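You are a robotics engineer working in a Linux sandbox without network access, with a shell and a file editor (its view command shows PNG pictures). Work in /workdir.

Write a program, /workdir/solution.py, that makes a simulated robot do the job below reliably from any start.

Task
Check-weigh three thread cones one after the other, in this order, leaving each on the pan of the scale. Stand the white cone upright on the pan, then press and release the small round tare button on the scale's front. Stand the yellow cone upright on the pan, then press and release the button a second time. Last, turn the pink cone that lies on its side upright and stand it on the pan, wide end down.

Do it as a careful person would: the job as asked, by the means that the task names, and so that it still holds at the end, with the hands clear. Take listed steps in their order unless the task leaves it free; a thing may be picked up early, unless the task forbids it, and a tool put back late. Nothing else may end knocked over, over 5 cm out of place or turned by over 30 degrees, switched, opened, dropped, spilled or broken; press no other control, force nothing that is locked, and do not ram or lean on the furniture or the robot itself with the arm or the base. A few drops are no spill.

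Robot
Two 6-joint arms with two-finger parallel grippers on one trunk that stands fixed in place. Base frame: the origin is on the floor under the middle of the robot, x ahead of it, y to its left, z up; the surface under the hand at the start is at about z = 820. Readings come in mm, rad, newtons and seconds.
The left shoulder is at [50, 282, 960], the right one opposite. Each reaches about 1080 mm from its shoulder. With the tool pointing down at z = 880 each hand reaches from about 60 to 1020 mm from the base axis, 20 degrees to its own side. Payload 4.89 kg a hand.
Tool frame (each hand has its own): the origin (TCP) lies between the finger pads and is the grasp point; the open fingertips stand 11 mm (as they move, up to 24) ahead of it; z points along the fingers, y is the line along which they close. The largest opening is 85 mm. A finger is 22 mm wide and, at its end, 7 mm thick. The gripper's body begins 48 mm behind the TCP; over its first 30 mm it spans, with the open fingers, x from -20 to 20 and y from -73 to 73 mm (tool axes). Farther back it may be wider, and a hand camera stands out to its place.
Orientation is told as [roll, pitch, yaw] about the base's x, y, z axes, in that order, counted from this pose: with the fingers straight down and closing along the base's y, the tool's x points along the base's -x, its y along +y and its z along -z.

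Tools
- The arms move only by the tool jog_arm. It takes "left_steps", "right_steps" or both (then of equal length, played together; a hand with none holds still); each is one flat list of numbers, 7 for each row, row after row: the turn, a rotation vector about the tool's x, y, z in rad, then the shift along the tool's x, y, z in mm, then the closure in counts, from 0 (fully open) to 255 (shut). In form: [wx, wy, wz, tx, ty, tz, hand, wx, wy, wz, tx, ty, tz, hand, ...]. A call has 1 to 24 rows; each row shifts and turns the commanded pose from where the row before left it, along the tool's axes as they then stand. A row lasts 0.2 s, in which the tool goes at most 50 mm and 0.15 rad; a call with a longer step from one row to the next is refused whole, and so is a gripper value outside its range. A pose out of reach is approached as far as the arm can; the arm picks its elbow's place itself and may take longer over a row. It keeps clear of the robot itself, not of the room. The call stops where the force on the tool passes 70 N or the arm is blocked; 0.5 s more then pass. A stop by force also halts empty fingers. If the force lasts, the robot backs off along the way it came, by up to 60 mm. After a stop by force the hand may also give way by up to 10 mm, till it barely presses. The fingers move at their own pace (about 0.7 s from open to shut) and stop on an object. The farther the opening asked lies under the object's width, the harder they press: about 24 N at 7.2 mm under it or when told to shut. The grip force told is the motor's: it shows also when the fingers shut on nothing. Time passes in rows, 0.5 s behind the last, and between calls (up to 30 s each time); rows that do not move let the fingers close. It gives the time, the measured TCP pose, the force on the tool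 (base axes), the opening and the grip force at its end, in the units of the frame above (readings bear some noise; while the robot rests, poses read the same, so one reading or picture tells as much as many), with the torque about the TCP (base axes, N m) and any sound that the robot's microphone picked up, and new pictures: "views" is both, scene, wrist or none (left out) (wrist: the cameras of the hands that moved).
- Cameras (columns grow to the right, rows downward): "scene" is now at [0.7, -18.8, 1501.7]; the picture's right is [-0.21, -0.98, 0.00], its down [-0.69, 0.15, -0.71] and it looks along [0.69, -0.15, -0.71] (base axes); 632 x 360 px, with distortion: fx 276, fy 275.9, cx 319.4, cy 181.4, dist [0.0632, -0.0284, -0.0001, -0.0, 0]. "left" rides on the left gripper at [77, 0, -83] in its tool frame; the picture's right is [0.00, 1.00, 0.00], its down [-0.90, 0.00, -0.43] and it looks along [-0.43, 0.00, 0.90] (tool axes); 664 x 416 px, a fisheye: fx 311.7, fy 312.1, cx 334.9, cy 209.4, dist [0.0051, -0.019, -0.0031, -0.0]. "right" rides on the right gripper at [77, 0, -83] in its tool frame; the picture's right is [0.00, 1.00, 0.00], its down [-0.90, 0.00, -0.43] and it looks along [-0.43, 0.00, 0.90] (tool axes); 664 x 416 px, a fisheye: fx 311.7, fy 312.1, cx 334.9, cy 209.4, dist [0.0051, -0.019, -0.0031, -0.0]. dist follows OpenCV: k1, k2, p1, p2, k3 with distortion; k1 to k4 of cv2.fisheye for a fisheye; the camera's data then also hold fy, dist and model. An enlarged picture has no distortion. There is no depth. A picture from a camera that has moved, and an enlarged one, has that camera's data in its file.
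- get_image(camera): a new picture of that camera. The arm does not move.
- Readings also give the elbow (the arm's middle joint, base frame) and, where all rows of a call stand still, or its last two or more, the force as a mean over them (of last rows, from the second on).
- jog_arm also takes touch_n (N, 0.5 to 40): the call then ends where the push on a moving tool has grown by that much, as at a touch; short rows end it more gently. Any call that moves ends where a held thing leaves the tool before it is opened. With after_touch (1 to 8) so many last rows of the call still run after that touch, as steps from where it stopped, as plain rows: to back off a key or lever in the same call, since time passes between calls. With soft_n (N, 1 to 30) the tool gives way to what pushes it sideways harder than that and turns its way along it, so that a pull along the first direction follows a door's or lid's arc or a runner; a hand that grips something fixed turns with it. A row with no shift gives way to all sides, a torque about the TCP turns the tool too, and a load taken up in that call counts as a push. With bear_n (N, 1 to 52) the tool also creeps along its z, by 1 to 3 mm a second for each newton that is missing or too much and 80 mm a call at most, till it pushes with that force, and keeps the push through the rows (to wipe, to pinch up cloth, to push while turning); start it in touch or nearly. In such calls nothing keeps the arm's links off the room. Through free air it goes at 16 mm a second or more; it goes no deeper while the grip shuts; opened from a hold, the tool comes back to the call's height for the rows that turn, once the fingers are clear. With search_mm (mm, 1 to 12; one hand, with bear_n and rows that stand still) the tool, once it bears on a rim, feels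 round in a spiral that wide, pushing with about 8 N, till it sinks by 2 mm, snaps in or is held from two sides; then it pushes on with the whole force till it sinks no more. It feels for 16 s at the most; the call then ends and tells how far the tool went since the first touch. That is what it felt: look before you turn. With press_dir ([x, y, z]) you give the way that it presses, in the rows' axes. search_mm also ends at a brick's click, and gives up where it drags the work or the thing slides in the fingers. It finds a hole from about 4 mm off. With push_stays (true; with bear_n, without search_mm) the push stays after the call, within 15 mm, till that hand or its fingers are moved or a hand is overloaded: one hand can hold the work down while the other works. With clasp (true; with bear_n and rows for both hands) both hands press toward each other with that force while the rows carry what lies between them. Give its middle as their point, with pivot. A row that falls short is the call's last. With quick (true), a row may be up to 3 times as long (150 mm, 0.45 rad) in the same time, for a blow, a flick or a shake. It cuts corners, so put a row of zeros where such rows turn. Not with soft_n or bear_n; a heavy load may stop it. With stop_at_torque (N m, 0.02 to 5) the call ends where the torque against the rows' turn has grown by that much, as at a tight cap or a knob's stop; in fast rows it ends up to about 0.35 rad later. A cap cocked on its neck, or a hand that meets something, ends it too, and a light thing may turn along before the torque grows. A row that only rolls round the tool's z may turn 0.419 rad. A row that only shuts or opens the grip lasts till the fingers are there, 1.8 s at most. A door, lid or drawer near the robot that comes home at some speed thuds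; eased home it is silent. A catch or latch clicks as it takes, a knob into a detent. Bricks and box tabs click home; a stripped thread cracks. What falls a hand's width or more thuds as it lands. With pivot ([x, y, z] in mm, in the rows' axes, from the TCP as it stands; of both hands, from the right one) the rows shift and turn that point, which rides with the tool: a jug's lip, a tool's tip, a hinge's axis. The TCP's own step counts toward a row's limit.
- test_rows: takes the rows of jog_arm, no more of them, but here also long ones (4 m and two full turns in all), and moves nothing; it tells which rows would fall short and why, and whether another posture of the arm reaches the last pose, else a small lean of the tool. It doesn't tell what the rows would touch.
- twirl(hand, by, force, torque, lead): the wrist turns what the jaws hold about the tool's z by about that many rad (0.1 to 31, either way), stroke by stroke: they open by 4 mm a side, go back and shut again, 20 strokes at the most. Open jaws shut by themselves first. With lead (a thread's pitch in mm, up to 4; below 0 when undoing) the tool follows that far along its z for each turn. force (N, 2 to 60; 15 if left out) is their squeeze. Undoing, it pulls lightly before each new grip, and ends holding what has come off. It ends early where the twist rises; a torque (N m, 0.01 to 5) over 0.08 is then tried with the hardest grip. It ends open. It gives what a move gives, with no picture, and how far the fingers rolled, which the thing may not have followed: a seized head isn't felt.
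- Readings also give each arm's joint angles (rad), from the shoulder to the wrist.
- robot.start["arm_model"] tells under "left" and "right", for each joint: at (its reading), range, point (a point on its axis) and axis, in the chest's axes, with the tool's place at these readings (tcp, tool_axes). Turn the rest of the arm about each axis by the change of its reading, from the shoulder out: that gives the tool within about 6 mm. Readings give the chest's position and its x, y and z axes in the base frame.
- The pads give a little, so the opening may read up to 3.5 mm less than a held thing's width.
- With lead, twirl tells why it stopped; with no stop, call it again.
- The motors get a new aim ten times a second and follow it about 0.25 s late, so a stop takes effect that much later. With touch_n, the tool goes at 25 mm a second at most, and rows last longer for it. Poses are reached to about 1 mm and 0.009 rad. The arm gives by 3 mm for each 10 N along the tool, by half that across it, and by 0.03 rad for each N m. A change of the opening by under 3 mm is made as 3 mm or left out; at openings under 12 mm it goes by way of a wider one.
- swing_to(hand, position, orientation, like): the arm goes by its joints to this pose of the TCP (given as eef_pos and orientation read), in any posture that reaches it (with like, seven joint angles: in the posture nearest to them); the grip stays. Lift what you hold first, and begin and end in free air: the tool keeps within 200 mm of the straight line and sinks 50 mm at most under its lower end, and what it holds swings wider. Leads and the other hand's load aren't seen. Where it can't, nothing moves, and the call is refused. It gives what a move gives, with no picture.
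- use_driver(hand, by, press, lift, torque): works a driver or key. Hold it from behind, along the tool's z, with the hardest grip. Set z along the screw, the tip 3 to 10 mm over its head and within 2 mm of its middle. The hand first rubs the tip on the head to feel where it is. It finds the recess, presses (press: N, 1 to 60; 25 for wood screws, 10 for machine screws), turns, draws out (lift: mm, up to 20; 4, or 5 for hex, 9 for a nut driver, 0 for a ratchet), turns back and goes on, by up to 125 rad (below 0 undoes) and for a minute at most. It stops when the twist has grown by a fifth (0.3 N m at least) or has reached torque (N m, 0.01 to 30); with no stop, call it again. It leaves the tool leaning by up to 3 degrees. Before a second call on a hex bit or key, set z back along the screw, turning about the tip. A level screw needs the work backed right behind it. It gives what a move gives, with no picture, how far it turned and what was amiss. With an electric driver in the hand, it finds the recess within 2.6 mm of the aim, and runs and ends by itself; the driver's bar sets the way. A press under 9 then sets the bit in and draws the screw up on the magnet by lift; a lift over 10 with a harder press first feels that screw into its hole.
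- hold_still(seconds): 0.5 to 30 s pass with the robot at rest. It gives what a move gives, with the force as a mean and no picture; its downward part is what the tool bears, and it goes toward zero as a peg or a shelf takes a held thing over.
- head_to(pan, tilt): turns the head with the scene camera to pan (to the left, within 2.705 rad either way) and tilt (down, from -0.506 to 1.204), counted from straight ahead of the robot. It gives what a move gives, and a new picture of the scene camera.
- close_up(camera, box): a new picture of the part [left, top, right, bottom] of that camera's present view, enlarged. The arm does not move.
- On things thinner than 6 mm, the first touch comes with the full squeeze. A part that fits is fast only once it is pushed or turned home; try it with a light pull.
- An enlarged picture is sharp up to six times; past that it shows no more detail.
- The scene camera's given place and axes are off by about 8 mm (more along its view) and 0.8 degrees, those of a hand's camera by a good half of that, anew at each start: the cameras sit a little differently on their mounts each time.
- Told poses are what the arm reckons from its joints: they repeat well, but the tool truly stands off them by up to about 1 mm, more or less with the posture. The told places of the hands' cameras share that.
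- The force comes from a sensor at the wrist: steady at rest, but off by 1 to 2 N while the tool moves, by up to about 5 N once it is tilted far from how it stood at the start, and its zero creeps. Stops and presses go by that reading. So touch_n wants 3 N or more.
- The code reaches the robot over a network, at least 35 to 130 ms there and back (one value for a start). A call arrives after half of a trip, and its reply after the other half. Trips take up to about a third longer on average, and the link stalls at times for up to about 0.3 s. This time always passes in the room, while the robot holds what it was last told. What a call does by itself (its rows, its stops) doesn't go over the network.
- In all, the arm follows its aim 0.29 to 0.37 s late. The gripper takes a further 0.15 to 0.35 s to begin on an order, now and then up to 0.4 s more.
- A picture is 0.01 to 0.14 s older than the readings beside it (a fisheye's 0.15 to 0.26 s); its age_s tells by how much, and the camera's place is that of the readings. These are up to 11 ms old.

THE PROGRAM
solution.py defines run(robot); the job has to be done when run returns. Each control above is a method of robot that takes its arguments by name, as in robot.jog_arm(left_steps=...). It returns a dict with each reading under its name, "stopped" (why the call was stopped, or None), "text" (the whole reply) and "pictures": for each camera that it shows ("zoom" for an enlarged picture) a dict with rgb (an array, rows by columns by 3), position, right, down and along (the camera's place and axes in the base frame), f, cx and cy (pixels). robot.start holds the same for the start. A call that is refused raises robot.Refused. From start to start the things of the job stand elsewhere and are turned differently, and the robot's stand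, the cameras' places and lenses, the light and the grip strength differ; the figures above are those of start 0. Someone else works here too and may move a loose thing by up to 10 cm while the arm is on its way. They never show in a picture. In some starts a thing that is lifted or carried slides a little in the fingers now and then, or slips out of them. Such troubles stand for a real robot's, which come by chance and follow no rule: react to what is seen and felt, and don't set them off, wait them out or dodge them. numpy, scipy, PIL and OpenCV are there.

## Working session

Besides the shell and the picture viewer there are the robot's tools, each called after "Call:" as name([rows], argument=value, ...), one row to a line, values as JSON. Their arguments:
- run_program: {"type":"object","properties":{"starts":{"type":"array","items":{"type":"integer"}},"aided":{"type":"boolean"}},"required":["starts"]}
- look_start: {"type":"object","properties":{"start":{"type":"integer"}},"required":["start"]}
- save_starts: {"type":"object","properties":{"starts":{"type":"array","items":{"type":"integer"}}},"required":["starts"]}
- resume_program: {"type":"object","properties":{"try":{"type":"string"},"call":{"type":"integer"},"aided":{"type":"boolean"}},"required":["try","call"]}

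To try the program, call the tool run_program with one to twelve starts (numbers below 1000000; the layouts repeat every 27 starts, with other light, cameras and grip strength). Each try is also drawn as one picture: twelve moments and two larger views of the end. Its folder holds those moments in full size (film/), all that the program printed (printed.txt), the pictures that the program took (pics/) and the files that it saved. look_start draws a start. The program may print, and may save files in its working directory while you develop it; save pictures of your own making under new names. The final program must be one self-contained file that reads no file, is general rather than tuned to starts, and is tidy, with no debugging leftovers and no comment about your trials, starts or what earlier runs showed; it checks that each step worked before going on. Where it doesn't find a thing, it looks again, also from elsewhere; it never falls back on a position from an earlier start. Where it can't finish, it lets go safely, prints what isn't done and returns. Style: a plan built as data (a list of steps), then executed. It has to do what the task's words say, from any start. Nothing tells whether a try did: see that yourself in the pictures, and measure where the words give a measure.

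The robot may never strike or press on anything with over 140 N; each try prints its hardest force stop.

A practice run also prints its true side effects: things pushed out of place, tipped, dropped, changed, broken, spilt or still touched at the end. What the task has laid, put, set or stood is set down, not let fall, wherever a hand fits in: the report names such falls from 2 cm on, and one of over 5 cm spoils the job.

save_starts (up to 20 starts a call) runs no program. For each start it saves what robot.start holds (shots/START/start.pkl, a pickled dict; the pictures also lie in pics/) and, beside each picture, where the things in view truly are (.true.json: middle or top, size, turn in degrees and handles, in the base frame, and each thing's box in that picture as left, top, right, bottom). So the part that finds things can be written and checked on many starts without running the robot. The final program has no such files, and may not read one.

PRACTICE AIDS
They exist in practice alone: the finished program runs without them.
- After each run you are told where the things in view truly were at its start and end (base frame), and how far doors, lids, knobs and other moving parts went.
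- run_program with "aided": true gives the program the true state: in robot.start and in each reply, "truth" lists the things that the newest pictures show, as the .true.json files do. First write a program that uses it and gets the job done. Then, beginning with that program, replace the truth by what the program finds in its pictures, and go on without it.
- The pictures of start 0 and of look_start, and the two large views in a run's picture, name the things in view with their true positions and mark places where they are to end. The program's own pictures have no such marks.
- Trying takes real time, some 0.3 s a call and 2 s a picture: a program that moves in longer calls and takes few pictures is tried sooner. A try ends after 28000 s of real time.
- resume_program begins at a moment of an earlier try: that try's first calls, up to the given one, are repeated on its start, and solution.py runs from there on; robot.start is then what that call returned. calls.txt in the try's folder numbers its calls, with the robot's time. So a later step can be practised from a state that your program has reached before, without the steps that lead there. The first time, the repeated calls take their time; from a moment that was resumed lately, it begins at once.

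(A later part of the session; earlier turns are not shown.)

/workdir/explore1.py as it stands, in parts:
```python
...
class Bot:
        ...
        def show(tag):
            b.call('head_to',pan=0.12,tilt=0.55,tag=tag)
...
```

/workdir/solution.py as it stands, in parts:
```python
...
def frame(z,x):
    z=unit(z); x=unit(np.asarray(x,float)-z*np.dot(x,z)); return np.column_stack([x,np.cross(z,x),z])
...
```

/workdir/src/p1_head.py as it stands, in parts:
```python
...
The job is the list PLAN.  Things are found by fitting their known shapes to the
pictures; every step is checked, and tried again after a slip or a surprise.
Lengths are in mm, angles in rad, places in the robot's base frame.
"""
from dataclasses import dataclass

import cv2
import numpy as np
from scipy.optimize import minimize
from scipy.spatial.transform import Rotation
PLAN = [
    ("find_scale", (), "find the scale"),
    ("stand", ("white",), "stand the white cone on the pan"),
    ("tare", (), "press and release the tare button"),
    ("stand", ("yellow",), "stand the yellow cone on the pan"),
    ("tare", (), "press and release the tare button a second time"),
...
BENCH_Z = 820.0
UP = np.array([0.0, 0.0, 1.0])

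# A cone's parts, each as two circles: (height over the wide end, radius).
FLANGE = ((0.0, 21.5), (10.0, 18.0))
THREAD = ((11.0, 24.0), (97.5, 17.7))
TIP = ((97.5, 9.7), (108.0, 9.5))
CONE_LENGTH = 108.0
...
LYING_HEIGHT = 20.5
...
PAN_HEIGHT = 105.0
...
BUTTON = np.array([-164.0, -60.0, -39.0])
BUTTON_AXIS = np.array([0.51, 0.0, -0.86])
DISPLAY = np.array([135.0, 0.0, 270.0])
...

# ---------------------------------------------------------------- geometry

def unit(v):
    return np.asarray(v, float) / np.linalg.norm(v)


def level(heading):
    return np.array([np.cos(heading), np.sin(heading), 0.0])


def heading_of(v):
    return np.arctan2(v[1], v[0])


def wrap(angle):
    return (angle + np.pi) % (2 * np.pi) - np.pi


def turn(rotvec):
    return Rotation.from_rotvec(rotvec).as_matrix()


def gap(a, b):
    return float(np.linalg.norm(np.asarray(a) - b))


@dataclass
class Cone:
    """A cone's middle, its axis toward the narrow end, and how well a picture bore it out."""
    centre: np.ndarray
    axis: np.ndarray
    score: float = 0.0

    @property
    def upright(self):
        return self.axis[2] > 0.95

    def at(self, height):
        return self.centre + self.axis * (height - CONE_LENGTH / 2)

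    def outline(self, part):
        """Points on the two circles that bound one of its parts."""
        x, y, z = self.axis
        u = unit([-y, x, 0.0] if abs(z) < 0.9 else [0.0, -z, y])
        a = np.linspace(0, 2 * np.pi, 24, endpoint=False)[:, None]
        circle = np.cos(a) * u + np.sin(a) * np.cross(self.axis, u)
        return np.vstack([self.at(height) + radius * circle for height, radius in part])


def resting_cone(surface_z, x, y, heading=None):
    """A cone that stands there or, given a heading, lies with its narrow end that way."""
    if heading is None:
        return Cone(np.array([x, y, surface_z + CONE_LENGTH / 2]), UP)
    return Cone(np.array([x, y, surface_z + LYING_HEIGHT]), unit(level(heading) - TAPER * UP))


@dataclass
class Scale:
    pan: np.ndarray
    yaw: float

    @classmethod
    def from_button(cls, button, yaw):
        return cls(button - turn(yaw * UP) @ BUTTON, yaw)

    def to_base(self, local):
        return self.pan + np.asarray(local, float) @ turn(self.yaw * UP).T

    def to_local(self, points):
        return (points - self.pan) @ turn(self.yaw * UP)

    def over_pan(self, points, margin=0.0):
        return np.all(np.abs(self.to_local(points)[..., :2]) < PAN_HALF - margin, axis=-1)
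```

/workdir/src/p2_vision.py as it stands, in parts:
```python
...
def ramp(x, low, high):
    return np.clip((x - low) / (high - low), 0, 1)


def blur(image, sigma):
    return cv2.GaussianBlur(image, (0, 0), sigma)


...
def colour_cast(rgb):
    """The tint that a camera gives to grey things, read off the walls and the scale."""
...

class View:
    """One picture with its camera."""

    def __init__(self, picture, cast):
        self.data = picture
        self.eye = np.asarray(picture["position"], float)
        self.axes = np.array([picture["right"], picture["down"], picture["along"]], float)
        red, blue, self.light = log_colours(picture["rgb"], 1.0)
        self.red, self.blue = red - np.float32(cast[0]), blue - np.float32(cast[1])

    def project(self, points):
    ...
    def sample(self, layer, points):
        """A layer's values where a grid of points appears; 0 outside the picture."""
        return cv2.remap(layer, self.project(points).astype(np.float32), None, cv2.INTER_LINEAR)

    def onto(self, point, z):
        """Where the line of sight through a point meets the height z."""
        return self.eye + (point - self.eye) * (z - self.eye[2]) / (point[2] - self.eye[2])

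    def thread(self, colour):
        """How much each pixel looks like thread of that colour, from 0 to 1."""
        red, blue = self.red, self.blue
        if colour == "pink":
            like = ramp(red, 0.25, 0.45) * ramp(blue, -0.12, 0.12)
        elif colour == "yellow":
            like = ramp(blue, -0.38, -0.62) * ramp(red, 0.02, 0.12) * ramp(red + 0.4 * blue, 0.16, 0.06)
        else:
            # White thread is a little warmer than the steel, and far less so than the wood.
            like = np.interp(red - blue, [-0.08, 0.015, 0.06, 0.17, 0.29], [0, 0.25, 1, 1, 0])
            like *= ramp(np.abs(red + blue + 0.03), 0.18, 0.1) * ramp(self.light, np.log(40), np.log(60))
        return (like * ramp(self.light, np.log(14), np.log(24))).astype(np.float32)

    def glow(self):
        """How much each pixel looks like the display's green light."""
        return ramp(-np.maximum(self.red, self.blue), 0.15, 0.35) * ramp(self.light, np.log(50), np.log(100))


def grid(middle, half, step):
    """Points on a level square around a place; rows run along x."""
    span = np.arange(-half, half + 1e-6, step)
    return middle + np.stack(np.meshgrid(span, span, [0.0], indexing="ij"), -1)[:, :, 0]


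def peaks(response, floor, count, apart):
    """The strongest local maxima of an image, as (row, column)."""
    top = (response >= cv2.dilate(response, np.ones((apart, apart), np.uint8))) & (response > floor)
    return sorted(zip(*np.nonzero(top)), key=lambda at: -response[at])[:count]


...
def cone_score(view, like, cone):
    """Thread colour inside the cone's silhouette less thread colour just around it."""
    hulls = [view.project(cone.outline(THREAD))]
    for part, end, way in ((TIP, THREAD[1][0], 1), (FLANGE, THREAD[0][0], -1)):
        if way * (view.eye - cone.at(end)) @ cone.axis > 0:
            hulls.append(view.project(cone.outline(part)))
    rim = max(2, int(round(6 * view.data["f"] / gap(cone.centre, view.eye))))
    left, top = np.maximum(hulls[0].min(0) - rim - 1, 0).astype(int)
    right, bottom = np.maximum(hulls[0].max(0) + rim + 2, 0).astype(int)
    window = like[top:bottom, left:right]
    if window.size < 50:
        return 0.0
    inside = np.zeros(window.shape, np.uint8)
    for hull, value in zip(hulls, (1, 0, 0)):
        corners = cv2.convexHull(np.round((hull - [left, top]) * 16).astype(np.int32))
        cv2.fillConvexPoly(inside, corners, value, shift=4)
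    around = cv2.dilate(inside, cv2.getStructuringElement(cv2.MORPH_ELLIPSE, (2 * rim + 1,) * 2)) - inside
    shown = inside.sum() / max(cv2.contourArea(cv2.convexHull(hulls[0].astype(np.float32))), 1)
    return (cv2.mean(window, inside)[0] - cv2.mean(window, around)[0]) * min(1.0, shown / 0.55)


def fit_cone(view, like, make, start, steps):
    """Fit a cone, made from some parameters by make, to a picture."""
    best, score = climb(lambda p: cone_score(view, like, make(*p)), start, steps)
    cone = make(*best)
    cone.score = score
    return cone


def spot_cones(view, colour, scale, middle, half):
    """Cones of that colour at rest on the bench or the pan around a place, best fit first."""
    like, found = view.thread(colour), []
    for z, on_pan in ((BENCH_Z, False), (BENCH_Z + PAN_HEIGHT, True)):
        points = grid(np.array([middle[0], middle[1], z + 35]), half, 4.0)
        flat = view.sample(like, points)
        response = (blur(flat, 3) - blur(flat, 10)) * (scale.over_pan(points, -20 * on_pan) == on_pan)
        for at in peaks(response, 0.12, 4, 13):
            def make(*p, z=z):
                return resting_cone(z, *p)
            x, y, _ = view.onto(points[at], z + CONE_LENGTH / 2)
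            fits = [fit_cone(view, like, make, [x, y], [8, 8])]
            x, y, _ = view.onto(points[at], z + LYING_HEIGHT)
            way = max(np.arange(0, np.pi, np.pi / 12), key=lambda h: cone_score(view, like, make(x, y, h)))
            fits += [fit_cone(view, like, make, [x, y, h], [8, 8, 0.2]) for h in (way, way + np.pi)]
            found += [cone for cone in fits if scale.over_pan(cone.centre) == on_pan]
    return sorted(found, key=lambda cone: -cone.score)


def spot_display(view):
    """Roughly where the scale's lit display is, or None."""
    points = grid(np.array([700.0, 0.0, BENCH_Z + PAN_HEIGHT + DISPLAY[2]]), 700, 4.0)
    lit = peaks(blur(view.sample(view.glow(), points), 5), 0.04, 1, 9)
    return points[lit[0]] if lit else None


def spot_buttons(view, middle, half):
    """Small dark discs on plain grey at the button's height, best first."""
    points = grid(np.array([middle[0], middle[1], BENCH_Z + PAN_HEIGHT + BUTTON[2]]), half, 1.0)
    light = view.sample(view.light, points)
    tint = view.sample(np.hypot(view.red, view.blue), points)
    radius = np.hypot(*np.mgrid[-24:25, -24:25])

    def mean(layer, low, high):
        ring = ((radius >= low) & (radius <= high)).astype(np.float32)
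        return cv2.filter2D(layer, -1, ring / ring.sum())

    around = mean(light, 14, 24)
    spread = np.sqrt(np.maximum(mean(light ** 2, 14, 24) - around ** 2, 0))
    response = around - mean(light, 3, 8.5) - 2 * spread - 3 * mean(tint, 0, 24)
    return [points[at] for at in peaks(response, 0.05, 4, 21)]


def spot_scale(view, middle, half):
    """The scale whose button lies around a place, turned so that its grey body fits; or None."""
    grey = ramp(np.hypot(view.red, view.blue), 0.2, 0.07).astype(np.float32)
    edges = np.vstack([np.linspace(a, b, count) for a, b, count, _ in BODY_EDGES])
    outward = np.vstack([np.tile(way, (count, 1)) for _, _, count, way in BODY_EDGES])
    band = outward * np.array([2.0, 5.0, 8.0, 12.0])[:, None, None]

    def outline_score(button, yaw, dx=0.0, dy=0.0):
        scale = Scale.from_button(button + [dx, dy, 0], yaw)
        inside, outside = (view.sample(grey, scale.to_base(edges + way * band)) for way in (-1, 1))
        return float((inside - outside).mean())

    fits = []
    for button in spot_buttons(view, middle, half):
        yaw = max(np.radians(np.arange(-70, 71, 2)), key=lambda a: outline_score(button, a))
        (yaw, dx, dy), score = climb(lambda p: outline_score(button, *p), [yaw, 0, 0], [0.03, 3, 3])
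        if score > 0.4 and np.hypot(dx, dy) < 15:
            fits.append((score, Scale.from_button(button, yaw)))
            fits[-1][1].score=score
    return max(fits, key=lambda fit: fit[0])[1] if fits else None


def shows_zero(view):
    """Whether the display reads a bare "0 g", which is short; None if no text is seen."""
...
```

View /workdir/tmp/a.png

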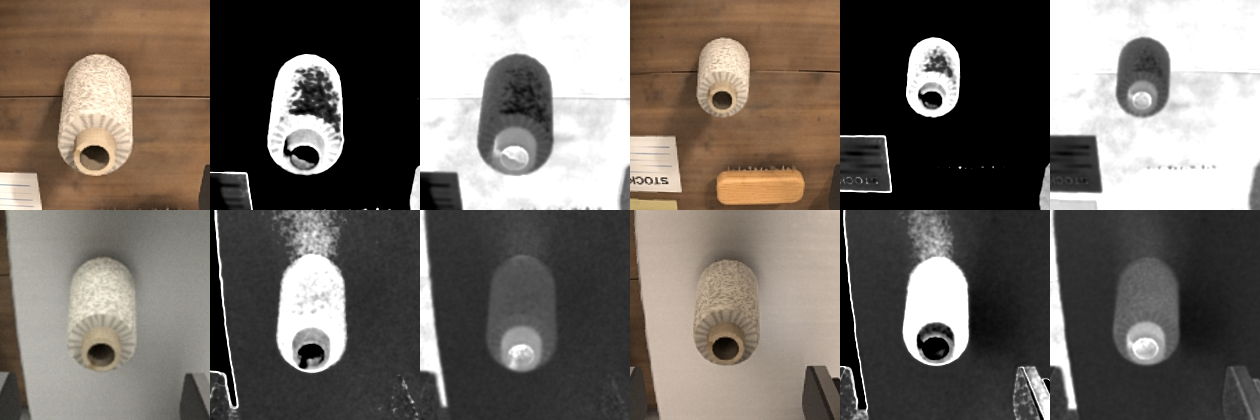

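```bash
cd /workdir; python3 - <<'E'
s=open('src/p1_head.py').read()
s=s.replace('from dataclasses import dataclass\n','from dataclasses import dataclass\nfrom itertools import islice\n')
s=s.replace('from scipy.optimize import minimize','from scipy.optimize import least_squares, minimize')
s=s.replace('''# A cone's parts, each as two circles: (height over the wide end, radius).''','''DOWNWARD = np.diag([-1.0, 1.0, -1.0])

# A cone's parts, each as circles: (height over the wide end, radius).''').replace('''UP = np.array([0.0, 0.0, 1.0])

DOWNWARD''','''UP = np.array([0.0, 0.0, 1.0])
DOWNWARD''')
s=s.replace('THREAD = ((11.0, 24.0), (97.5, 17.7))','THREAD = tuple(np.linspace((11.0, 24.0), (97.5, 17.7), 5))')
s=s.replace('Points on the two circles that bound one of its parts.','Points on the circles of one of its parts.')
s=s.replace('''

# ---------------------------------------------------------------- geometry
''','''# Its bulk as boxes (low corner, high corner): body with pan, front in two steps, display.
SCALE_BOXES = np.array([((-116, -160, -105), (160, 160, 0)), ((-160, -145, -105), (0, 145, -14)),
                        ((-200, -145, -105), (0, 145, -38)), ((105, -100, 0), (165, 100, 320))], float)
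SLOTS = {"white": (-50, -85), "yellow": (-50, 0), "pink": (-45, 88)}
SPARE_SLOTS = ((-65, 110), (-65, -110), (-65, 45), (-65, -45), (25, 90), (25, 0), (25, -90))

TRAVEL_Z = BENCH_Z + PAN_HEIGHT + CONE_LENGTH + 32
GRIP_HEIGHT = 76.0
OPEN, AJAR, SHUT = 76.0, 62.0, 0.0
SHUT_TIPS = 23.0
SEEN = 0.58
ATTEMPTS = 12


class Mishap(Exception):
    """Something went wrong that another try may mend."""


class GiveUp(Exception):
    """A step cannot be done."""


# ---------------------------------------------------------------- geometry
''')
s+='''@dataclass
class Pose:
    """The tool's place, and its axes as columns."""
    position: np.ndarray
    axes: np.ndarray

    def shifted(self, offset):
        return Pose(self.position + offset, self.axes)

    def back(self, distance):
        return self.shifted(-distance * self.axes[:, 2])

    def at_height(self, z):
        return self.shifted((z - self.position[2]) * UP)

    def raised(self):
        """At least at the height where the hand and its camera pass over everything."""
        lean = np.hypot(*self.axes[:2, 2])
        return self.at_height(max(self.position[2], TRAVEL_Z + 25 * lean))

    def take(self, cone):
        """A cone in the tool's axes."""
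        return Cone((cone.centre - self.position) @ self.axes, cone.axis @ self.axes)

    def give(self, held):
        """A cone given in the tool's axes, in the base frame."""
        return Cone(self.position + self.axes @ held.centre, self.axes @ held.axis)


def tool_axes(yaw, lean=0.0):
    """Fingers down, leaning toward the heading yaw and closing across it."""
    return turn(yaw * UP) @ turn([0, -lean, 0]) @ DOWNWARD


'''
open('src/p1_head.py','w').write(s)

s=open('src/p2_vision.py').read()
s=s.replace('''    def __init__(self, picture, cast):
        self.data = picture
        self.eye = np.asarray(picture["position"], float)
        self.axes = np.array([picture["right"], picture["down"], picture["along"]], float)
''','''    def __init__(self, picture, cast, mount=np.zeros(6)):
        self.data = picture
        self.eye, self.axes = camera_place(picture, mount)
''')
s=s.replace('''class View:''','''def camera_place(picture, mount):
    """A camera's place and axes (as rows), corrected by a shift and a turn in its own axes."""
    axes = np.array([picture["right"], picture["down"], picture["along"]], float)
    return picture["position"] + mount[:3] @ axes, turn(mount[3:]) @ axes


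class View:''')
a=s.index('    def thread(self'); b=s.index('    def glow')
s=s[:a]+'''    def thread(self, colour):
        """Maps of how much each pixel looks like thread of that colour, from 0 to 1."""
        red, blue = self.red, self.blue
        if colour == "pink":
            maps = [ramp(red, 0.25, 0.45) * ramp(blue, -0.12, 0.12)]
        elif colour == "yellow":
            maps = [ramp(blue, -0.38, -0.62) * ramp(red, 0.02, 0.12) * ramp(red + 0.4 * blue, 0.16, 0.06)]
        else:
            # White thread is far less warm than wood, and a little warmer than steel or card.
            pale = (ramp(red - blue, 0.27, 0.17) * ramp(np.abs(red + blue + 0.03), 0.2, 0.12)
                    * ramp(self.light, np.log(40), np.log(60)))
            maps = [pale * ramp(red - blue, -0.16, -0.08), pale * ramp(red - blue, 0.02, 0.07)]
        return [(m * ramp(self.light, np.log(14), np.log(24))).astype(np.float32) for m in maps]

'''+s[b:]
s=s.replace('THREAD[1][0], 1','THREAD[-1][0], 1')
a=s.index('def spot_cones'); b=s.index('def spot_display')
s=s[:a]+'''def fit_resting(view, like, surface_z, seen_at):
    """A standing cone and one lying either way round, each fitted along a line of sight."""
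    def make(*p):
        return resting_cone(surface_z, *p)

    x, y, _ = view.onto(seen_at, surface_z + CONE_LENGTH / 2)
    fits = [fit_cone(view, like, make, [x, y], [8, 8])]
    x, y, _ = view.onto(seen_at, surface_z + LYING_HEIGHT)
    way = max(np.arange(0, np.pi, np.pi / 12), key=lambda h: cone_score(view, like, make(x, y, h)))
    return fits + [fit_cone(view, like, make, [x, y, h], [8, 8, 0.2]) for h in (way, way + np.pi)]


def spot_cones(view, colour, scale, middle, half):
    """Cones of that colour at rest on the bench or the pan around a place, best fit first."""
    found = []
    for like in view.thread(colour):
        for z, on_pan in ((BENCH_Z, False), (BENCH_Z + PAN_HEIGHT, True)):
            points = grid(np.array([middle[0], middle[1], z + 35]), half, 4.0)
            flat = view.sample(like, points)
            response = (blur(flat, 3) - blur(flat, 10)) * (scale.over_pan(points, -20 * on_pan) == on_pan)
            for at in peaks(response, 0.12, 4, 13):
                found += [cone for cone in fit_resting(view, like, z, points[at])
                          if scale.over_pan(cone.centre) == on_pan]
    return sorted(found, key=lambda cone: -cone.score)


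def spot_held(view, colour, pose, held):
    """How a cone sits between the pads, where it can only slide and swing; None if unclear."""
    def make(x, z, swing):
        return pose.give(Cone(np.array([x, 0.0, z]), turn([0, swing, 0]) @ held.axis))

    fits = [fit_cone(view, like, make, [held.centre[0], held.centre[2], swing], [5, 5, 0.1])
            for like in view.thread(colour) for swing in (0.0, 0.3, -0.3)]
    best = max(fits, key=lambda cone: cone.score)
    return pose.take(best) if best.score > SEEN else None


'''+s[b:]
s=s.replace('''    response = around - mean(light, 3, 8.5) - 2 * spread - 3 * mean(tint, 0, 24)
    return [points[at] for at in peaks(response, 0.05, 4, 21)]
''','''    response = around - mean(light, 3, 8.5) - 1.2 * spread - 3 * mean(tint, 0, 24)
    return [disc_middle(view, points[at]) for at in peaks(response, 0.05, 6, 21)]


def disc_middle(view, near):
    """The middle of the dark disc at a place."""
    points = grid(near, 20, 0.25)
    light = view.sample(view.light, points)
    dark = (light < np.median(light) - 0.25).astype(np.uint8)
    blobs, _ = cv2.findContours(dark, cv2.RETR_EXTERNAL, cv2.CHAIN_APPROX_NONE)
    for hull in map(cv2.convexHull, blobs):
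        m = cv2.moments(hull)
        if 120 < m["m00"] * 0.25 ** 2 < 450:
            return points[0, 0] + 0.25 * np.array([m["m01"], m["m10"], 0]) / m["m00"]
    return near
''')
s=s.replace("            fits[-1][1].score=score\n","")
s+='''def fit_mount(sightings, button):
    """How a hand camera sits off its told place, from (picture, seen place) of the button."""
    told = [camera_place(picture, np.zeros(6)) for picture, _ in sightings]
    rays = [unit(axes @ (seen - eye)) for (eye, axes), (_, seen) in zip(told, sightings)]

    def misses(p):
        out = [p[:3] / 5, p[3:6] / 0.01, [p[8] / 1.5]]
        for (picture, _), ray in zip(sightings, rays):
            eye, axes = camera_place(picture, p[:6])
            out.append(np.cross(axes @ (button + p[6:] - eye), ray) / 0.7)
        return np.concatenate(out)

    fit = least_squares(misses, np.zeros(9), loss="soft_l1", x_scale=[1] * 3 + [0.01] * 3 + [1] * 3)
    return fit.x[:6], button + fit.x[6:]


'''
open('src/p2_vision.py','w').write(s)
E
cat > src/p3_arm.py <<'E'
# ---------------------------------------------------------------- arms

class Arm:
    """One arm with its gripper and its hand camera."""

    def __init__(self, robot, side):
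        self.robot, self.side, self.reading = robot, side, robot.start
        self.sign = 1 if side == "left" else -1
        self.base = np.add(robot.start["chest position"], robot.start["arm_model"][side]["point"][0])
        self.cast = colour_cast(robot.start["pictures"][side]["rgb"])
        self.mount, self.calibrated = np.zeros(6), False
        self.opening, self.holding = OPEN, False

    @property
    def pose(self):
        angles = self.reading[f"{self.side}_orientation"]
        return Pose(np.array(self.reading[f"{self.side}_eef_pos"], float),
                    Rotation.from_euler("xyz", angles).as_matrix() @ DOWNWARD)

    @property
    def width(self):
        return self.reading[f"{self.side}_gripper_width"]

    @property
    def rest(self):
        """Where the hand waits, out of the head's view and the other arm's way."""
        heading = 0.0 if self.side == "left" else -0.8
        return Pose(self.base + 360 * level(heading), tool_axes(heading)).at_height(BENCH_Z + 350)

    def ahead(self, point):
        """The heading of the arm's plane when its wrist is over a point."""
        reach = (point - self.base)[:2]
        return heading_of(reach) + self.sign * np.arcsin(min(1.0, 133 / np.linalg.norm(reach)))

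    def between(self, start, path, step, swing):
        """Poses along a path, which turns the way round that the wrist's roll allows."""
        def angles(pose):
            roll, pitch, yaw = Rotation.from_matrix(pose.axes @ DOWNWARD).as_euler("xyz")
            ahead = self.ahead(pose.back(240).position)
            return np.array([roll, pitch, ahead + wrap(yaw - ahead)])

        poses = []
        for a, b in zip([start, *path], path):
            first, last = angles(a), angles(b)
            count = int(max(gap(a.position, b.position) / step, gap(first, last) / swing)) + 1
            for t in np.linspace(0, 1, count + 1)[1:]:
                axes = Rotation.from_euler("xyz", first + t * (last - first)).as_matrix() @ DOWNWARD
                poses.append(Pose(a.position + t * (b.position - a.position), axes))
        return poses

    def rows(self, poses):
        closure = int(np.clip(round(255 * (1 - self.opening / 85.0)), 0, 255))
        return [[*Rotation.from_matrix(a.axes.T @ b.axes).as_rotvec().tolist(),
                 *((b.position - a.position) @ a.axes).tolist(), closure]
                for a, b in zip([self.pose, *poses], poses)]

    def send(self, control, rows, **options):
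        return control(**{f"{self.side}_steps": [value for row in rows for value in row]}, **options)

    def reaches(self, path):
        """Whether the arm can follow a path from where it is."""
        for step in (120, 200, 400, 4000):
            poses = self.between(self.pose, path, step, step / 200)
            if len(poses) <= 24:
                break
        try:
            return "fall short" not in self.send(self.robot.test_rows, self.rows(poses))["text"]
        except self.robot.Refused:
            return False

    def jog(self, rows, **options):
        """Play rows; tell whether a touch ended them, and raise at any other stop."""
        for first in range(0, len(rows), 24):
            self.reading = self.send(self.robot.jog_arm, rows[first:first + 24], **options)
            stop = self.reading["stopped"] or ""
            if self.holding and ("left the tool" in stop or self.width < 12):
                self.wait(1.5)
                self.holding = self.width >= 12
                raise Mishap("the cone slid in the fingers" if self.holding else "the cone slipped out")
            if "as was asked" in stop:
                return True
            if stop:
                raise Mishap(stop)
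        return False

    def move(self, *path, step=40, **options):
        touched = self.jog(self.rows(self.between(self.pose, path, step, 0.12)), **options)
        if not touched and gap(self.pose.position, path[-1].position) > 6:
            raise Mishap(f"the {self.side} hand fell short of its aim")
        return touched

    def way_to(self, pose):
        """A path that goes up, over everything and down."""
        return [self.pose.raised(), pose.raised(), pose]

    def travel(self, pose):
        if gap(self.pose.position, pose.position) > 3 or gap(self.pose.axes, pose.axes) > 0.05:
            self.move(*self.way_to(pose))

    def wait(self, seconds):
        self.reading = self.robot.hold_still(seconds=seconds)

    def grip(self, opening):
        self.opening, self.holding = opening, False
        self.jog(self.rows([self.pose]))

    def look(self):
        self.jog(self.rows([self.pose] * 2), views="wrist")
        return View(self.reading["pictures"][self.side], self.cast, self.mount)

    def bulk(self, pose, opening):
        """The fingers, gripper, camera and wrist at a pose, as balls: middles and radii."""
        y = opening / 2
        balls = [(0, 0, -90, 42), (0, 0, -140, 42), (0, 0, -190, 45), (0, 0, -242, 60),
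                 (77, 0, -83, 28), (45, 0, -105, 25)]
        for side in (-1, 1):
            balls += [(0, side * (y + 3), 8, 10), (0, side * (y + 9), -14, 12),
                      (0, side * (y + 12), -38, 16), (0, side * (y / 2 + 32), -62, 20)]
        balls = np.array(balls, float)
        middles = pose.position + balls[:, :3] @ pose.axes.T
        across = level(self.ahead(middles[3]) + np.pi / 2)
        wrist = middles[3] + 100 * unit(np.cross(across, pose.axes[:, 2]))
        return np.vstack([middles, wrist, wrist + 130 * self.sign * across]), np.r_[balls[:, 3], 58, 58]


E
cat > src/p4_job.py <<'E'
# ---------------------------------------------------------------- ways to take and put a cone

def grips(arm, cone, leans):
    """Tool poses that hold a cone: by its top if it stands, else across its middle.

    For a lying cone a positive lean points the fingers toward the wide end, so
    that they come from above once it stands.
    """
    if cone.upright:
        return [Pose(cone.at(GRIP_HEIGHT), tool_axes(arm.ahead(cone.centre) + yaw, lean))
                for lean in (0.0, 0.35) for yaw in (0.0, 0.6, -0.6, 1.2, -1.2, 1.7, -1.7)]
    heading, dip = heading_of(cone.axis), np.arcsin(-cone.axis[2])
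    return [Pose(cone.at(55) + 7 * UP, axes) for lean in leans
            for axes in (tool_axes(heading, -(lean - dip)), tool_axes(heading + np.pi, lean - dip))]


def way_in(grip, cone):
    """From the pose for a last look at a cone to the grip."""
    if cone.upright:
        return [grip.shifted(64 * UP), grip]
    return [grip.back(60).shifted(25 * UP), grip.back(30).shifted(8 * UP), grip]


def way_out(put, cone):
    """Where the open hand goes after it has set a cone down."""
    return put.shifted(64 * UP) if put.axes[2, 2] < -0.9 or not cone.upright else put.back(85)


def standing_put(held, foot, heading):
    """The tool pose that stands a held cone on a place, reaching in along a heading."""
    lean = np.arctan2(-held.axis[0], -held.axis[2])
    axes = tool_axes(heading + np.pi * (lean < -0.2), lean)
    return Pose(foot - axes @ held.at(0), axes)


@dataclass
class Move:
    """One way to take a cone and set it down elsewhere."""
    grip: Pose
    carry: list
    put: Pose
    target: Cone


# ---------------------------------------------------------------- the job

class Job:
    def __init__(self, robot):
        self.robot = robot
        self.left, self.right = Arm(robot, "left"), Arm(robot, "right")
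        self.cast = colour_cast(robot.start["pictures"]["scene"]["rgb"])
        self.scale = None
        self.cones = {}
        self.free_places = []

    # ----- looking

    def clear_view(self):
        for arm in (self.right, self.left):
            arm.travel(arm.rest)

    def use(self, arm):
        """Send the other arm to rest and have this one's camera calibrated."""
        other = self.right if arm is self.left else self.left
        other.travel(other.rest)
        if not arm.calibrated:
            self.calibrate(arm)

    def head_view(self, pan, tilt):
        return View(self.robot.head_to(pan=pan, tilt=tilt)["pictures"]["scene"], self.cast)

    def enlarge(self, view, point, radius):
        """An enlarged head picture of what lies around a point."""
        middle, size = view.project(point), np.array(view.light.shape[::-1])
        half = radius * view.data["f"] / ((point - view.eye) @ view.axes[2])
        box = np.clip([middle - half, middle + half], 0, size - 1).astype(int)
        if (box[1] - box[0]).min() < 10:
            return view
        return View(self.robot.close_up(camera="scene", box=box.ravel().tolist())["pictures"]["zoom"], self.cast)

    def head_toward(self, point):
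        x, y, z = point - self.robot.start["pictures"]["scene"]["position"]
        return self.head_view(float(np.arctan2(y, x)), float(np.arctan2(-z, np.hypot(x, y))))

    def find_scale(self):
        self.clear_view()
        for pan, tilt in ((0.0, 0.7), (0.25, 0.55), (-0.4, 0.6), (0.6, 0.6)):
            view = self.head_view(pan, tilt)
            display = spot_display(view)
            if display is None:
                continue
            front = display + [-250, 0, BUTTON[2] - DISPLAY[2]]
            self.scale = spot_scale(self.enlarge(view, front, 300), front, 300)
            if self.scale:
                for colour in SLOTS:
                    seen = spot_cones(view, colour, self.scale, (600, 0), 600)
                    if seen and seen[0].score > SEEN:
                        self.cones[colour] = seen[0]
                try:
                    return self.use(self.left)
                except Mishap as mishap:
                    print(f"scale: {mishap}")
                    self.clear_view()
        raise GiveUp("no scale was found")

    def facing_button(self, distance, roll=0.0):
        """The pose that points at the button along the way it is pressed."""
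        axes = tool_axes(self.scale.yaw, np.arctan2(BUTTON_AXIS[0], -BUTTON_AXIS[2])) @ turn([0, 0, roll])
        return Pose(self.scale.to_base(BUTTON), axes).back(distance)

    def review_scale(self, view):
        """Bring the scale's place up to date from a hand's picture; tell whether it shows there."""
        seen = spot_scale(view, self.scale.to_base(BUTTON), 130)
        self.scale = seen or self.scale
        return seen is not None

    def face_scale(self, arm):
        """Bring the hand before the button, looking from elsewhere until the scale is seen."""
        for offset in ((0, 0, 0), (-30, 50, 40), (-70, -30, 80), (-90, 40, 120)):
            arm.travel(self.facing_button(130).shifted(offset))
            if self.review_scale(arm.look()):
                return arm.move(self.facing_button(130))
        raise Mishap("the button is not to be seen")

    def calibrate(self, arm):
        """Find how the hand camera truly sits by looking at the button from several sides."""
        self.face_scale(arm)
        button, sightings = self.scale.to_base(BUTTON), []
        for pose in (self.facing_button(130, 1.2), self.facing_button(70), self.facing_button(130, -1.2),
                     self.facing_button(190), Pose(button + [-40, 0, 170], tool_axes(self.scale.yaw))):
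            if arm.reaches([pose]):
                arm.move(pose)
                view = arm.look()
                sightings += [(view.data, seen) for seen in spot_buttons(view, button, 50)[:1]]
        if len(sightings) >= 3:
            arm.mount, button = fit_mount(sightings, button)
            self.scale = Scale.from_button(button, self.scale.yaw)
        arm.calibrated = True

    def inspect(self, colour, place):
        """Look at a place from above; give the arm that looked and the cone, if it is around."""
        arm = self.left if gap(place[:2], self.left.base[:2]) < 860 or place[1] > -100 else self.right
        self.use(arm)
        for _ in range(3):
            poses = (Pose(place, tool_axes(arm.ahead(place), lean))
                     .back(max(140, (TRAVEL_Z - place[2]) / np.cos(lean))) for lean in (0.0, 0.45, 0.7, -0.4))
            pose = next((p for p in poses if arm.reaches(arm.way_to(p))), None)
            if pose is None:
                break
            arm.travel(pose)
            seen = spot_cones(arm.look(), colour, self.scale, place, 240)
            if not seen or seen[0].score < 0.4:
                break
            if gap(seen[0].centre, place) < 45:
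                return arm, seen[0] if seen[0].score > SEEN else None
            place = seen[0].centre
        return arm, None

    def leads(self, colour):
        """Places to look for a cone: where it was, what the head sees, then all over the bench."""
        if colour in self.cones:
            yield self.cones.pop(colour).centre
        tried = []
        for pan, tilt in ((0.0, 0.8), (-0.4, 0.95), (0.3, 0.95)):
            self.clear_view()
            for cone in spot_cones(self.head_view(pan, tilt), colour, self.scale, (600, 0), 600):
                if cone.score > 0.4 and all(gap(cone.centre, place) > 80 for place in tried):
                    tried.append(cone.centre)
                    yield cone.centre
        yield self.scale.to_base([-30, 0, 30])
        for x, y in ((-270, 60), (-270, -180), (-480, 60), (-480, -180), (-480, -420), (-100, -260)):
            yield self.scale.to_base([x, y, 30 - PAN_HEIGHT])

    def find(self, colour):
        for place in self.leads(colour):
            arm, cone = self.inspect(colour, place)
            if cone:
                self.cones[colour] = cone
                return arm, cone
        raise GiveUp(f"the {colour} cone is nowhere to be seen")

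    def reads_zero(self):
        """Whether the scale reads zero; None if its display cannot be read."""
        display = self.scale.to_base(DISPLAY)
        return shows_zero(self.enlarge(self.head_toward(display), display, 90))

    # ----- planning

    def room(self, arm, colour, path, opening, held=None):
        """The least distance from the hand and its load to the scale and the other cones."""
        others = [cone.at(height) for name, cone in self.cones.items() if name != colour
                  for height in (15, 35, 55, 75, 90)]
        least = np.inf
        for pose in [path[0], *arm.between(path[0], path[1:], 25, 0.25)]:
            middles, radii = arm.bulk(pose, opening)
            local = self.scale.to_local(middles)[:, None]
            boxes = np.linalg.norm(local - np.clip(local, SCALE_BOXES[:, 0], SCALE_BOXES[:, 1]), axis=-1)
            least = min(least, (np.minimum(boxes.min(1), middles[:, 2] - BENCH_Z) - radii).min())
            if held:
                middles = np.vstack([middles, *(pose.give(held).at(height) for height in (15, 45, 75))])
                radii = np.r_[radii, 24, 22, 20]
            if others:
                least = min(least, (np.linalg.norm(middles[:, None] - others, axis=-1).min(1) - radii - 22).min())
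        return least

    def onto_pan(self, arm, colour, cone, grip):
        """Moves that stand a cone, held so, on the pan."""
        held = grip.take(cone)
        for slot in (SLOTS[colour], *SLOTS.values(), *SPARE_SLOTS):
            foot = self.scale.to_base([*slot, 0])
            for heading in (-0.2, 0.1, -0.5, 0.45, -0.9, 0.9):
                put = standing_put(held, foot, self.scale.yaw + heading)
                over = put.shifted(52 * UP)
                carry = [grip.at_height(max(over.position[2], grip.position[2] + 52))]
                if not self.scale.over_pan(cone.centre):
                    carry += [Pose(self.scale.to_base([x, y, 0]), put.axes).at_height(over.position[2])
                              for x, y in ((-265, 40), (-190, slot[1]))]
                yield Move(grip, [*carry, over], put, put.give(held))

    def onto_bench(self, arm, colour, cone, grip):
        """Moves that lay a lying cone on a free place, turned so that it is easy to stand up."""
        for place in self.free_places:
            for offset in (0.0, 0.6, -0.6, 1.2, -1.2):
                target = resting_cone(BENCH_Z, *place[:2], self.left.ahead(place) + offset)
                spin = turn((heading_of(target.axis) - heading_of(cone.axis)) * UP)
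                put = Pose(target.centre + spin @ (grip.position - cone.centre), spin @ grip.axes)
                height = max(grip.position[2], put.position[2] + 80) + 52
                regrip = grips(self.left, target, [0.7])[0]
                if self.room(self.left, colour, way_in(regrip, target), OPEN) > 5:
                    yield Move(grip, [grip.at_height(height), put.at_height(height), put.shifted(52 * UP)],
                               put, target)

    def choose_move(self, arm, colour, cone):
        """The first move that is within reach and clear, to the pan if there is one."""
        kinds = [(self.onto_pan, (0.7, 0.6, 0.8, 0.52))]
        if not cone.upright:
            kinds.append((self.onto_bench, (0.0, -0.35, 0.35, -0.65)))
        for margin in (8, 1, -6):
            for moves, leans in kinds:
                for grip in grips(arm, cone, leans):
                    entry = way_in(grip, cone)
                    approach = arm.way_to(entry[0]) + entry[1:]
                    if self.room(arm, colour, entry, AJAR) < min(margin, 4) or not arm.reaches(approach):
                        continue
                    clear = (move for move in moves(arm, colour, cone, grip)
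                             if self.room(arm, colour, [*move.carry, move.put], 42, grip.take(cone)) > margin
                             and self.room(arm, colour, [move.put, way_out(move.put, move.target)], AJAR) > margin - 4)
                    for move in islice(clear, 8):
                        if arm.reaches([*approach, *move.carry, move.put, way_out(move.put, move.target)]):
                            return move
        raise GiveUp(f"no arm can get at the {colour} cone")

    # ----- handling

    def take(self, arm, colour, cone, move):
        """Close the fingers on a cone, after a last look; give how it sits in the hand."""
        entry = way_in(move.grip, cone)
        arm.opening = OPEN if self.room(arm, colour, entry, OPEN) > 6 else AJAR
        arm.travel(entry[0])
        seen = [c for c in spot_cones(arm.look(), colour, self.scale, cone.centre, 80)
                if c.score > SEEN - 0.1 and c.upright == cone.upright]
        if not seen or gap(seen[0].centre, cone.centre) > 12 or seen[0].axis @ cone.axis < 0.985:
            raise Mishap("the cone is no longer where it was")
        shift = seen[0].centre - cone.centre
        self.cones[colour] = cone = seen[0]
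        if arm.move(*(pose.shifted(shift) for pose in entry), step=12, touch_n=8):
            raise Mishap("the hand met something on its way in")
        arm.grip(SHUT)
        if not 34 < arm.width < 49:
            raise Mishap(f"the fingers closed to {arm.width:.0f} mm, which is no grip on the thread")
        arm.holding = True
        held = arm.pose.take(cone)
        return Cone(held.centre * [1, 0, 1], unit(held.axis * [1, 0, 1]))

    def carry(self, arm, colour, held, move):
        """Carry a held cone over its place; give the pose that sets it down there."""
        if not move.target.upright:
            arm.move(*move.carry, step=30)
            return move.put
        foot, way = self.scale.to_local(move.target.at(0)), move.carry
        if len(way) > 2:
            arm.move(*way[:2], step=30)
            self.review_scale(arm.look())
            way = way[2:]
        foot = self.scale.to_base(foot)
        arm.move(*(pose.shifted(foot - move.target.at(0)) for pose in way), step=30)
        seen = spot_held(arm.look(), colour, arm.pose, held) or held
        axes = move.put.axes
        if seen.axis @ held.axis < np.cos(0.1):
            swing = np.arctan2(seen.axis[0], seen.axis[2]) - np.arctan2(held.axis[0], held.axis[2])
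            axes = axes @ turn([0, -wrap(swing), 0])
        return Pose(foot - axes @ seen.at(0), axes)

    def set_down(self, arm, put):
        """Lower the held cone until the surface bears it."""
        if gap(arm.pose.axes, put.axes) > 0.05 or gap(arm.pose.position[:2], put.position[:2]) > 3:
            arm.move(put.at_height(max(arm.pose.position[2], put.position[2] + 35)), step=20)
        near, deep = put.shifted(14 * UP), put.shifted(-14 * UP)
        touches = [np.inf]
        for _ in range(5):
            poses = arm.between(arm.pose, [near], 5, 0.1) if arm.pose.position[2] > near.position[2] else []
            poses += arm.between((poses or [arm.pose])[-1], [deep], 1.8, 0.1)
            if not arm.jog(arm.rows(poses), touch_n=4):
                break
            touches.append(arm.pose.position[2])
            if abs(touches[-1] - put.position[2]) < 5 or touches[-2] - touches[-1] < 2:
                return
        raise Mishap("the cone met no surface")

    def let_go(self, arm):
        """Free a hand wherever it is: lower a load until it rests, open, and draw away."""
        try:
            if arm.holding:
                arm.move(arm.pose.at_height(BENCH_Z + 20), step=3, touch_n=4)
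        except Mishap as mishap:
            print(f"letting go: {mishap}")
        try:
            arm.grip(max(arm.opening, AJAR))
            arm.move(arm.pose.back(30), arm.pose.back(30).raised(), step=20)
        except Mishap as mishap:
            print(f"drawing away: {mishap}")

    def stand(self, colour):
        """Go on until the cone is seen standing on the pan; tell whether it had to be handled."""
        for attempt in range(ATTEMPTS):
            arm = self.left
            try:
                arm, cone = self.find(colour)
                if cone.upright and self.scale.over_pan(cone.centre, 30):
                    return attempt > 0
                if attempt == 0 and cone.upright and not self.scale.over_pan(cone.centre):
                    self.free_places.append(cone.centre)
                move = self.choose_move(arm, colour, cone)
                held = self.take(arm, colour, cone, move)
                try:
                    self.set_down(arm, self.carry(arm, colour, held, move))
                finally:
                    below = arm.pose.give(held).centre
                    self.cones[colour] = resting_cone(BENCH_Z + PAN_HEIGHT * self.scale.over_pan(below), *below[:2])
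                arm.grip(AJAR)
                arm.move(way_out(arm.pose, move.target), step=20)
            except Mishap as mishap:
                print(f"{colour} cone: {mishap}")
                self.let_go(arm)
        raise GiveUp(f"the {colour} cone would not stand on the pan")

    def press(self, arm, force):
        """Press the button with the shut fingertips and release it; tell whether it clicked."""
        arm.opening = SHUT
        self.face_scale(arm)
        arm.move(self.facing_button(SHUT_TIPS + 11), step=25)
        inward = arm.between(arm.pose, [self.facing_button(SHUT_TIPS - 8 - force / 3)], 1.0 + force / 40, 0.1)
        outward = arm.between(inward[-1], [inward[-1].back(25)], 13, 0.1)
        arm.jog(arm.rows(inward + outward)[-24:], touch_n=force, after_touch=len(outward))
        clicked = "click" in arm.reading.get("heard", "")
        arm.move(self.facing_button(130))
        return clicked

    def tare(self):
        arm = self.left
        for force in (10, 22, 40):
            try:
                self.use(arm)
                clicked = self.press(arm, force)
            except Mishap as mishap:
                print(f"tare button: {mishap}")
                self.let_go(arm)
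                continue
            for _ in range(5):
                arm.wait(1.0)
                zero = self.reads_zero()
                if zero or (zero is None and clicked):
                    arm.opening = OPEN
                    return
        raise GiveUp("the scale does not tare")

    def check(self):
        for _ in range(3):
            if not any([self.stand(colour) for colour in SLOTS]):
                return self.clear_view()
        raise GiveUp("the cones do not stay standing")


def run(robot):
    job = Job(robot)
    for done, (step, arguments, words) in enumerate(PLAN):
        try:
            getattr(job, step)(*arguments)
        except (GiveUp, Mishap, robot.Refused) as trouble:
            for arm in (job.left, job.right):
                job.let_go(arm)
            print(f"Stopped: {trouble}. Not done: {'; '.join(words for _, _, words in PLAN[done:])}.")
            return
        print(f"done: {words}")
E
cat > src/dev_tail.py <<'E'


# ---- dev harness
_run = run
def run(robot):
    import pickle, traceback, builtins
    log = []; out = open('dev.txt', 'w')
    g = globals()
    def say(*a): print(*a, file=out, flush=True)
    def both(*a): builtins.print(*a); say('PRINT', *a)
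    g['print'] = lambda *a, **k: builtins.print(*a, **k) if k else both(*a)
    np.set_printoptions(precision=2, suppress=True, linewidth=200)
    class P:
        start = robot.start; Refused = robot.Refused
        def __getattr__(s, n):
            def f(**k):
                r = getattr(robot, n)(**k); log.append((n, k, r))
                if n == 'test_rows':
                    if 'short' in r['text']: say(len(log), 'test', r['text'][:150])
                elif 'time_s' in r:
                    h = 'right' if 'right_steps' in k else 'left'
                    ex = [l for l in r['text'].split('\n') if 'reach' in l or 'heard' in l or 'stopped' in l]
                    say(len(log), n, r['time_s'], h[0], r[h + '_eef_pos'], r[h + '_orientation'], 'w', r[h + '_gripper_width'], 'F', r[h + '_contact_force'], list(r['pictures']), str(ex)[:150] if ex else '')
                return r
            return f
    def trace(name, show):
        fn = g[name]
        def w(*a, **k):
            r = fn(*a, **k); say('   >', name, show(r, a)); return r
        g[name] = w
    if not g.get('_traced'):
        g['_traced'] = True
        trace('spot_cones', lambda r, a: (a[1], [(c.centre.round(1).tolist(), 'up' if c.upright else round(float(np.degrees(heading_of(c.axis)))), round(float(c.score), 2)) for c in r[:3]]))
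        trace('spot_held', lambda r, a: (r, a[3]))
        trace('spot_scale', lambda r, a: r); trace('spot_display', lambda r, a: r); trace('shows_zero', lambda r, a: r)
        trace('fit_mount', lambda r, a: (r[0][:3], np.degrees(r[0][3:]), r[1], [s for _, s in a[0]]))
    try:
        (g.get('dev_run') or _run)(P())
    except Exception:
        both(traceback.format_exc())
    finally:
        pickle.dump((robot.start, log), open('log.pkl', 'wb'))
E
cat > build.sh <<'E'
cat src/p1_head.py src/p2_vision.py src/p3_arm.py src/p4_job.py > core.py
if [ "$1" = final ]; then cp core.py solution.py; else cat core.py src/dev_tail.py $2 > solution.py; fi
python3 -c "import solution"
E
sh build.sh dev
cat > t4.py <<'E'
import pickle
from core import *
np.set_printoptions(precision=1,suppress=True,linewidth=200)
for s in (0,2):
    L=pickle.load(open(f'runs/005_start{s}/log.pkl','rb'))
    st=pickle.load(open(f'shots/{s}/start.pkl','rb')); cast=colour_cast(st['pictures']['left']['rgb'])
    for i,(n,t,k,r) in enumerate(L):
        if 'left' not in r['pictures'] or not 42<r['left_gripper_width']<50: continue
        v=View(r['pictures']['left'],cast,np.array([2. if s==0 else -2,0,0,0,0,0])); P=Pose(np.array(r['left_eef_pos']),Rotation.from_euler('xyz',r['left_orientation']).as_matrix()@DOWNWARD)
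        a=np.radians(50); h=spot_held(v,'pink',P,Cone(np.array([-4,0,3.]),np.array([-np.sin(a),0,-np.cos(a)])))
        print(s,i,h.centre,np.degrees(np.arctan2(-h.axis[0],-h.axis[2])-a).round(1))
E
python3 t4.py
```

```text
0 66 [-2.5  0.   2.3] 2.7
0 67 [-3.6 -0.   5.2] 3.8
0 68 [-3.5 -0.   6.6] 3.7
0 70 [-3.9  0.   7. ] 3.1
2 45 [-6.9  0.   2.2] 2.4
2 46 [-7.3  0.   5.7] 4.4
2 47 [-7.3 -0.   5.7] 4.9
2 49 [-7.1  0.   5.9] 5.0
```

Call:
run_program(starts=[5])

```text
start 5: the program ran to its end; ended at 295 s after 195 calls; force stops 0; side effects: none; picture: runs/006_start5/film.png
truly, at the start (base frame, mm): thread cone middle [384.0, 153.0, 874.0], turned -33.0 degrees; shop scale pan top [810.0, 170.0, 925.0], turned -90.0 degrees; shop scale tare button middle [646.0, 110.0, 884.0], slid to -0.0 (shut 0.0, open 2.0); thread cone middle [350.0, 30.0, 874.0], turned 180.0 degrees; thread cone middle [337.0, -169.0, 840.0], turned 180.0 degrees; rubber stamp middle [510.0, -120.0, 859.0], turned -90.0 degrees; spent cardboard core middle [510.0, 300.0, 874.0], turned 180.0 degrees; thread cone middle [670.0, -220.0, 874.0], turned 70.0 degrees; thread cone middle [590.0, -310.0, 874.0], turned -130.0 degrees; thread cone middle [510.0, -320.0, 874.0], turned 180.0 degrees; thread cone middle [670.0, -300.0, 874.0], turned -80.0 degrees; nail brush middle [520.0, 190.0, 837.0], turned -90.0 degrees; thread cone middle [740.0, -205.0, 874.0], turned 170.0 degrees; ink pad middle [660.0, -90.0, 828.0], turned -90.0 degrees; thread cone middle [534.0, -410.0, 877.0], turned -142.0 degrees; thread cone middle [585.0, -409.0, 877.0], turned -179.0 degrees
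truly, at the end (base frame, mm): thread cone middle [762.0, 86.0, 979.0], turned -19.0 degrees; shop scale pan top [810.0, 170.0, 925.0], turned -90.0 degrees; shop scale tare button middle [646.0, 110.0, 884.0], slid to -0.0 (shut 0.0, open 2.0); thread cone middle [756.0, 172.0, 979.0], turned -153.0 degrees; thread cone middle [758.0, 260.0, 979.0], turned 178.0 degrees; spent cardboard core middle [510.0, 300.0, 874.0], turned 180.0 degrees; thread cone middle [535.0, -511.0, 877.0], turned 6.0 degrees; lid middle [647.0, -509.0, 1000.0], turned to 112.0 degrees (shut 0.0, open 130.0); nail brush middle [520.0, 190.0, 837.0], turned -90.0 degrees; Tajuleem box of teal thread middle [560.0, -510.0, 877.0], turned -179.0 degrees; thread cone middle [534.0, -460.0, 877.0], turned -68.0 degrees; thread cone middle [586.0, -510.0, 877.0], turned -31.0 degrees
truly, parts that move: shop scale tare button slides from 0 (shut) to 2 (open) mm: -0 at the start, -0 to -0 on the way, -0 at the end; lid turns from 0 (shut) to 130 (open) degrees: 112 at the start, -0 to 112 on the way, 112 at the end; supplies drawer slides from 0 (shut) to 320 (open) mm: 0 at the start, 0 to 0 on the way, 0 at the end; lid turns from 0 (shut) to 130 (open) degrees: -0 at the start, -0 to -0 on the way, -0 at the end; lid turns from 0 (shut) to 130 (open) degrees: 112 at the start, 112 to 112 on the way, 112 at the end; light switch rocker turns from -7 (shut) to 7 (open) degrees: 7 at the start, 7 to 7 on the way, 7 at the end
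done: find the scale
white cone: the cone slipped out
white cone: the cone slipped out
white cone: the cone slipped out
done: stand the white cone on the pan
done: press and release the tare button
done: stand the yellow cone on the pan
done: press and release the tare button a second time
pink cone: the cone slipped out
done: stand the pink cone on the pan, wide end down
done: leave all three cones standing on the pan, hands clear
```

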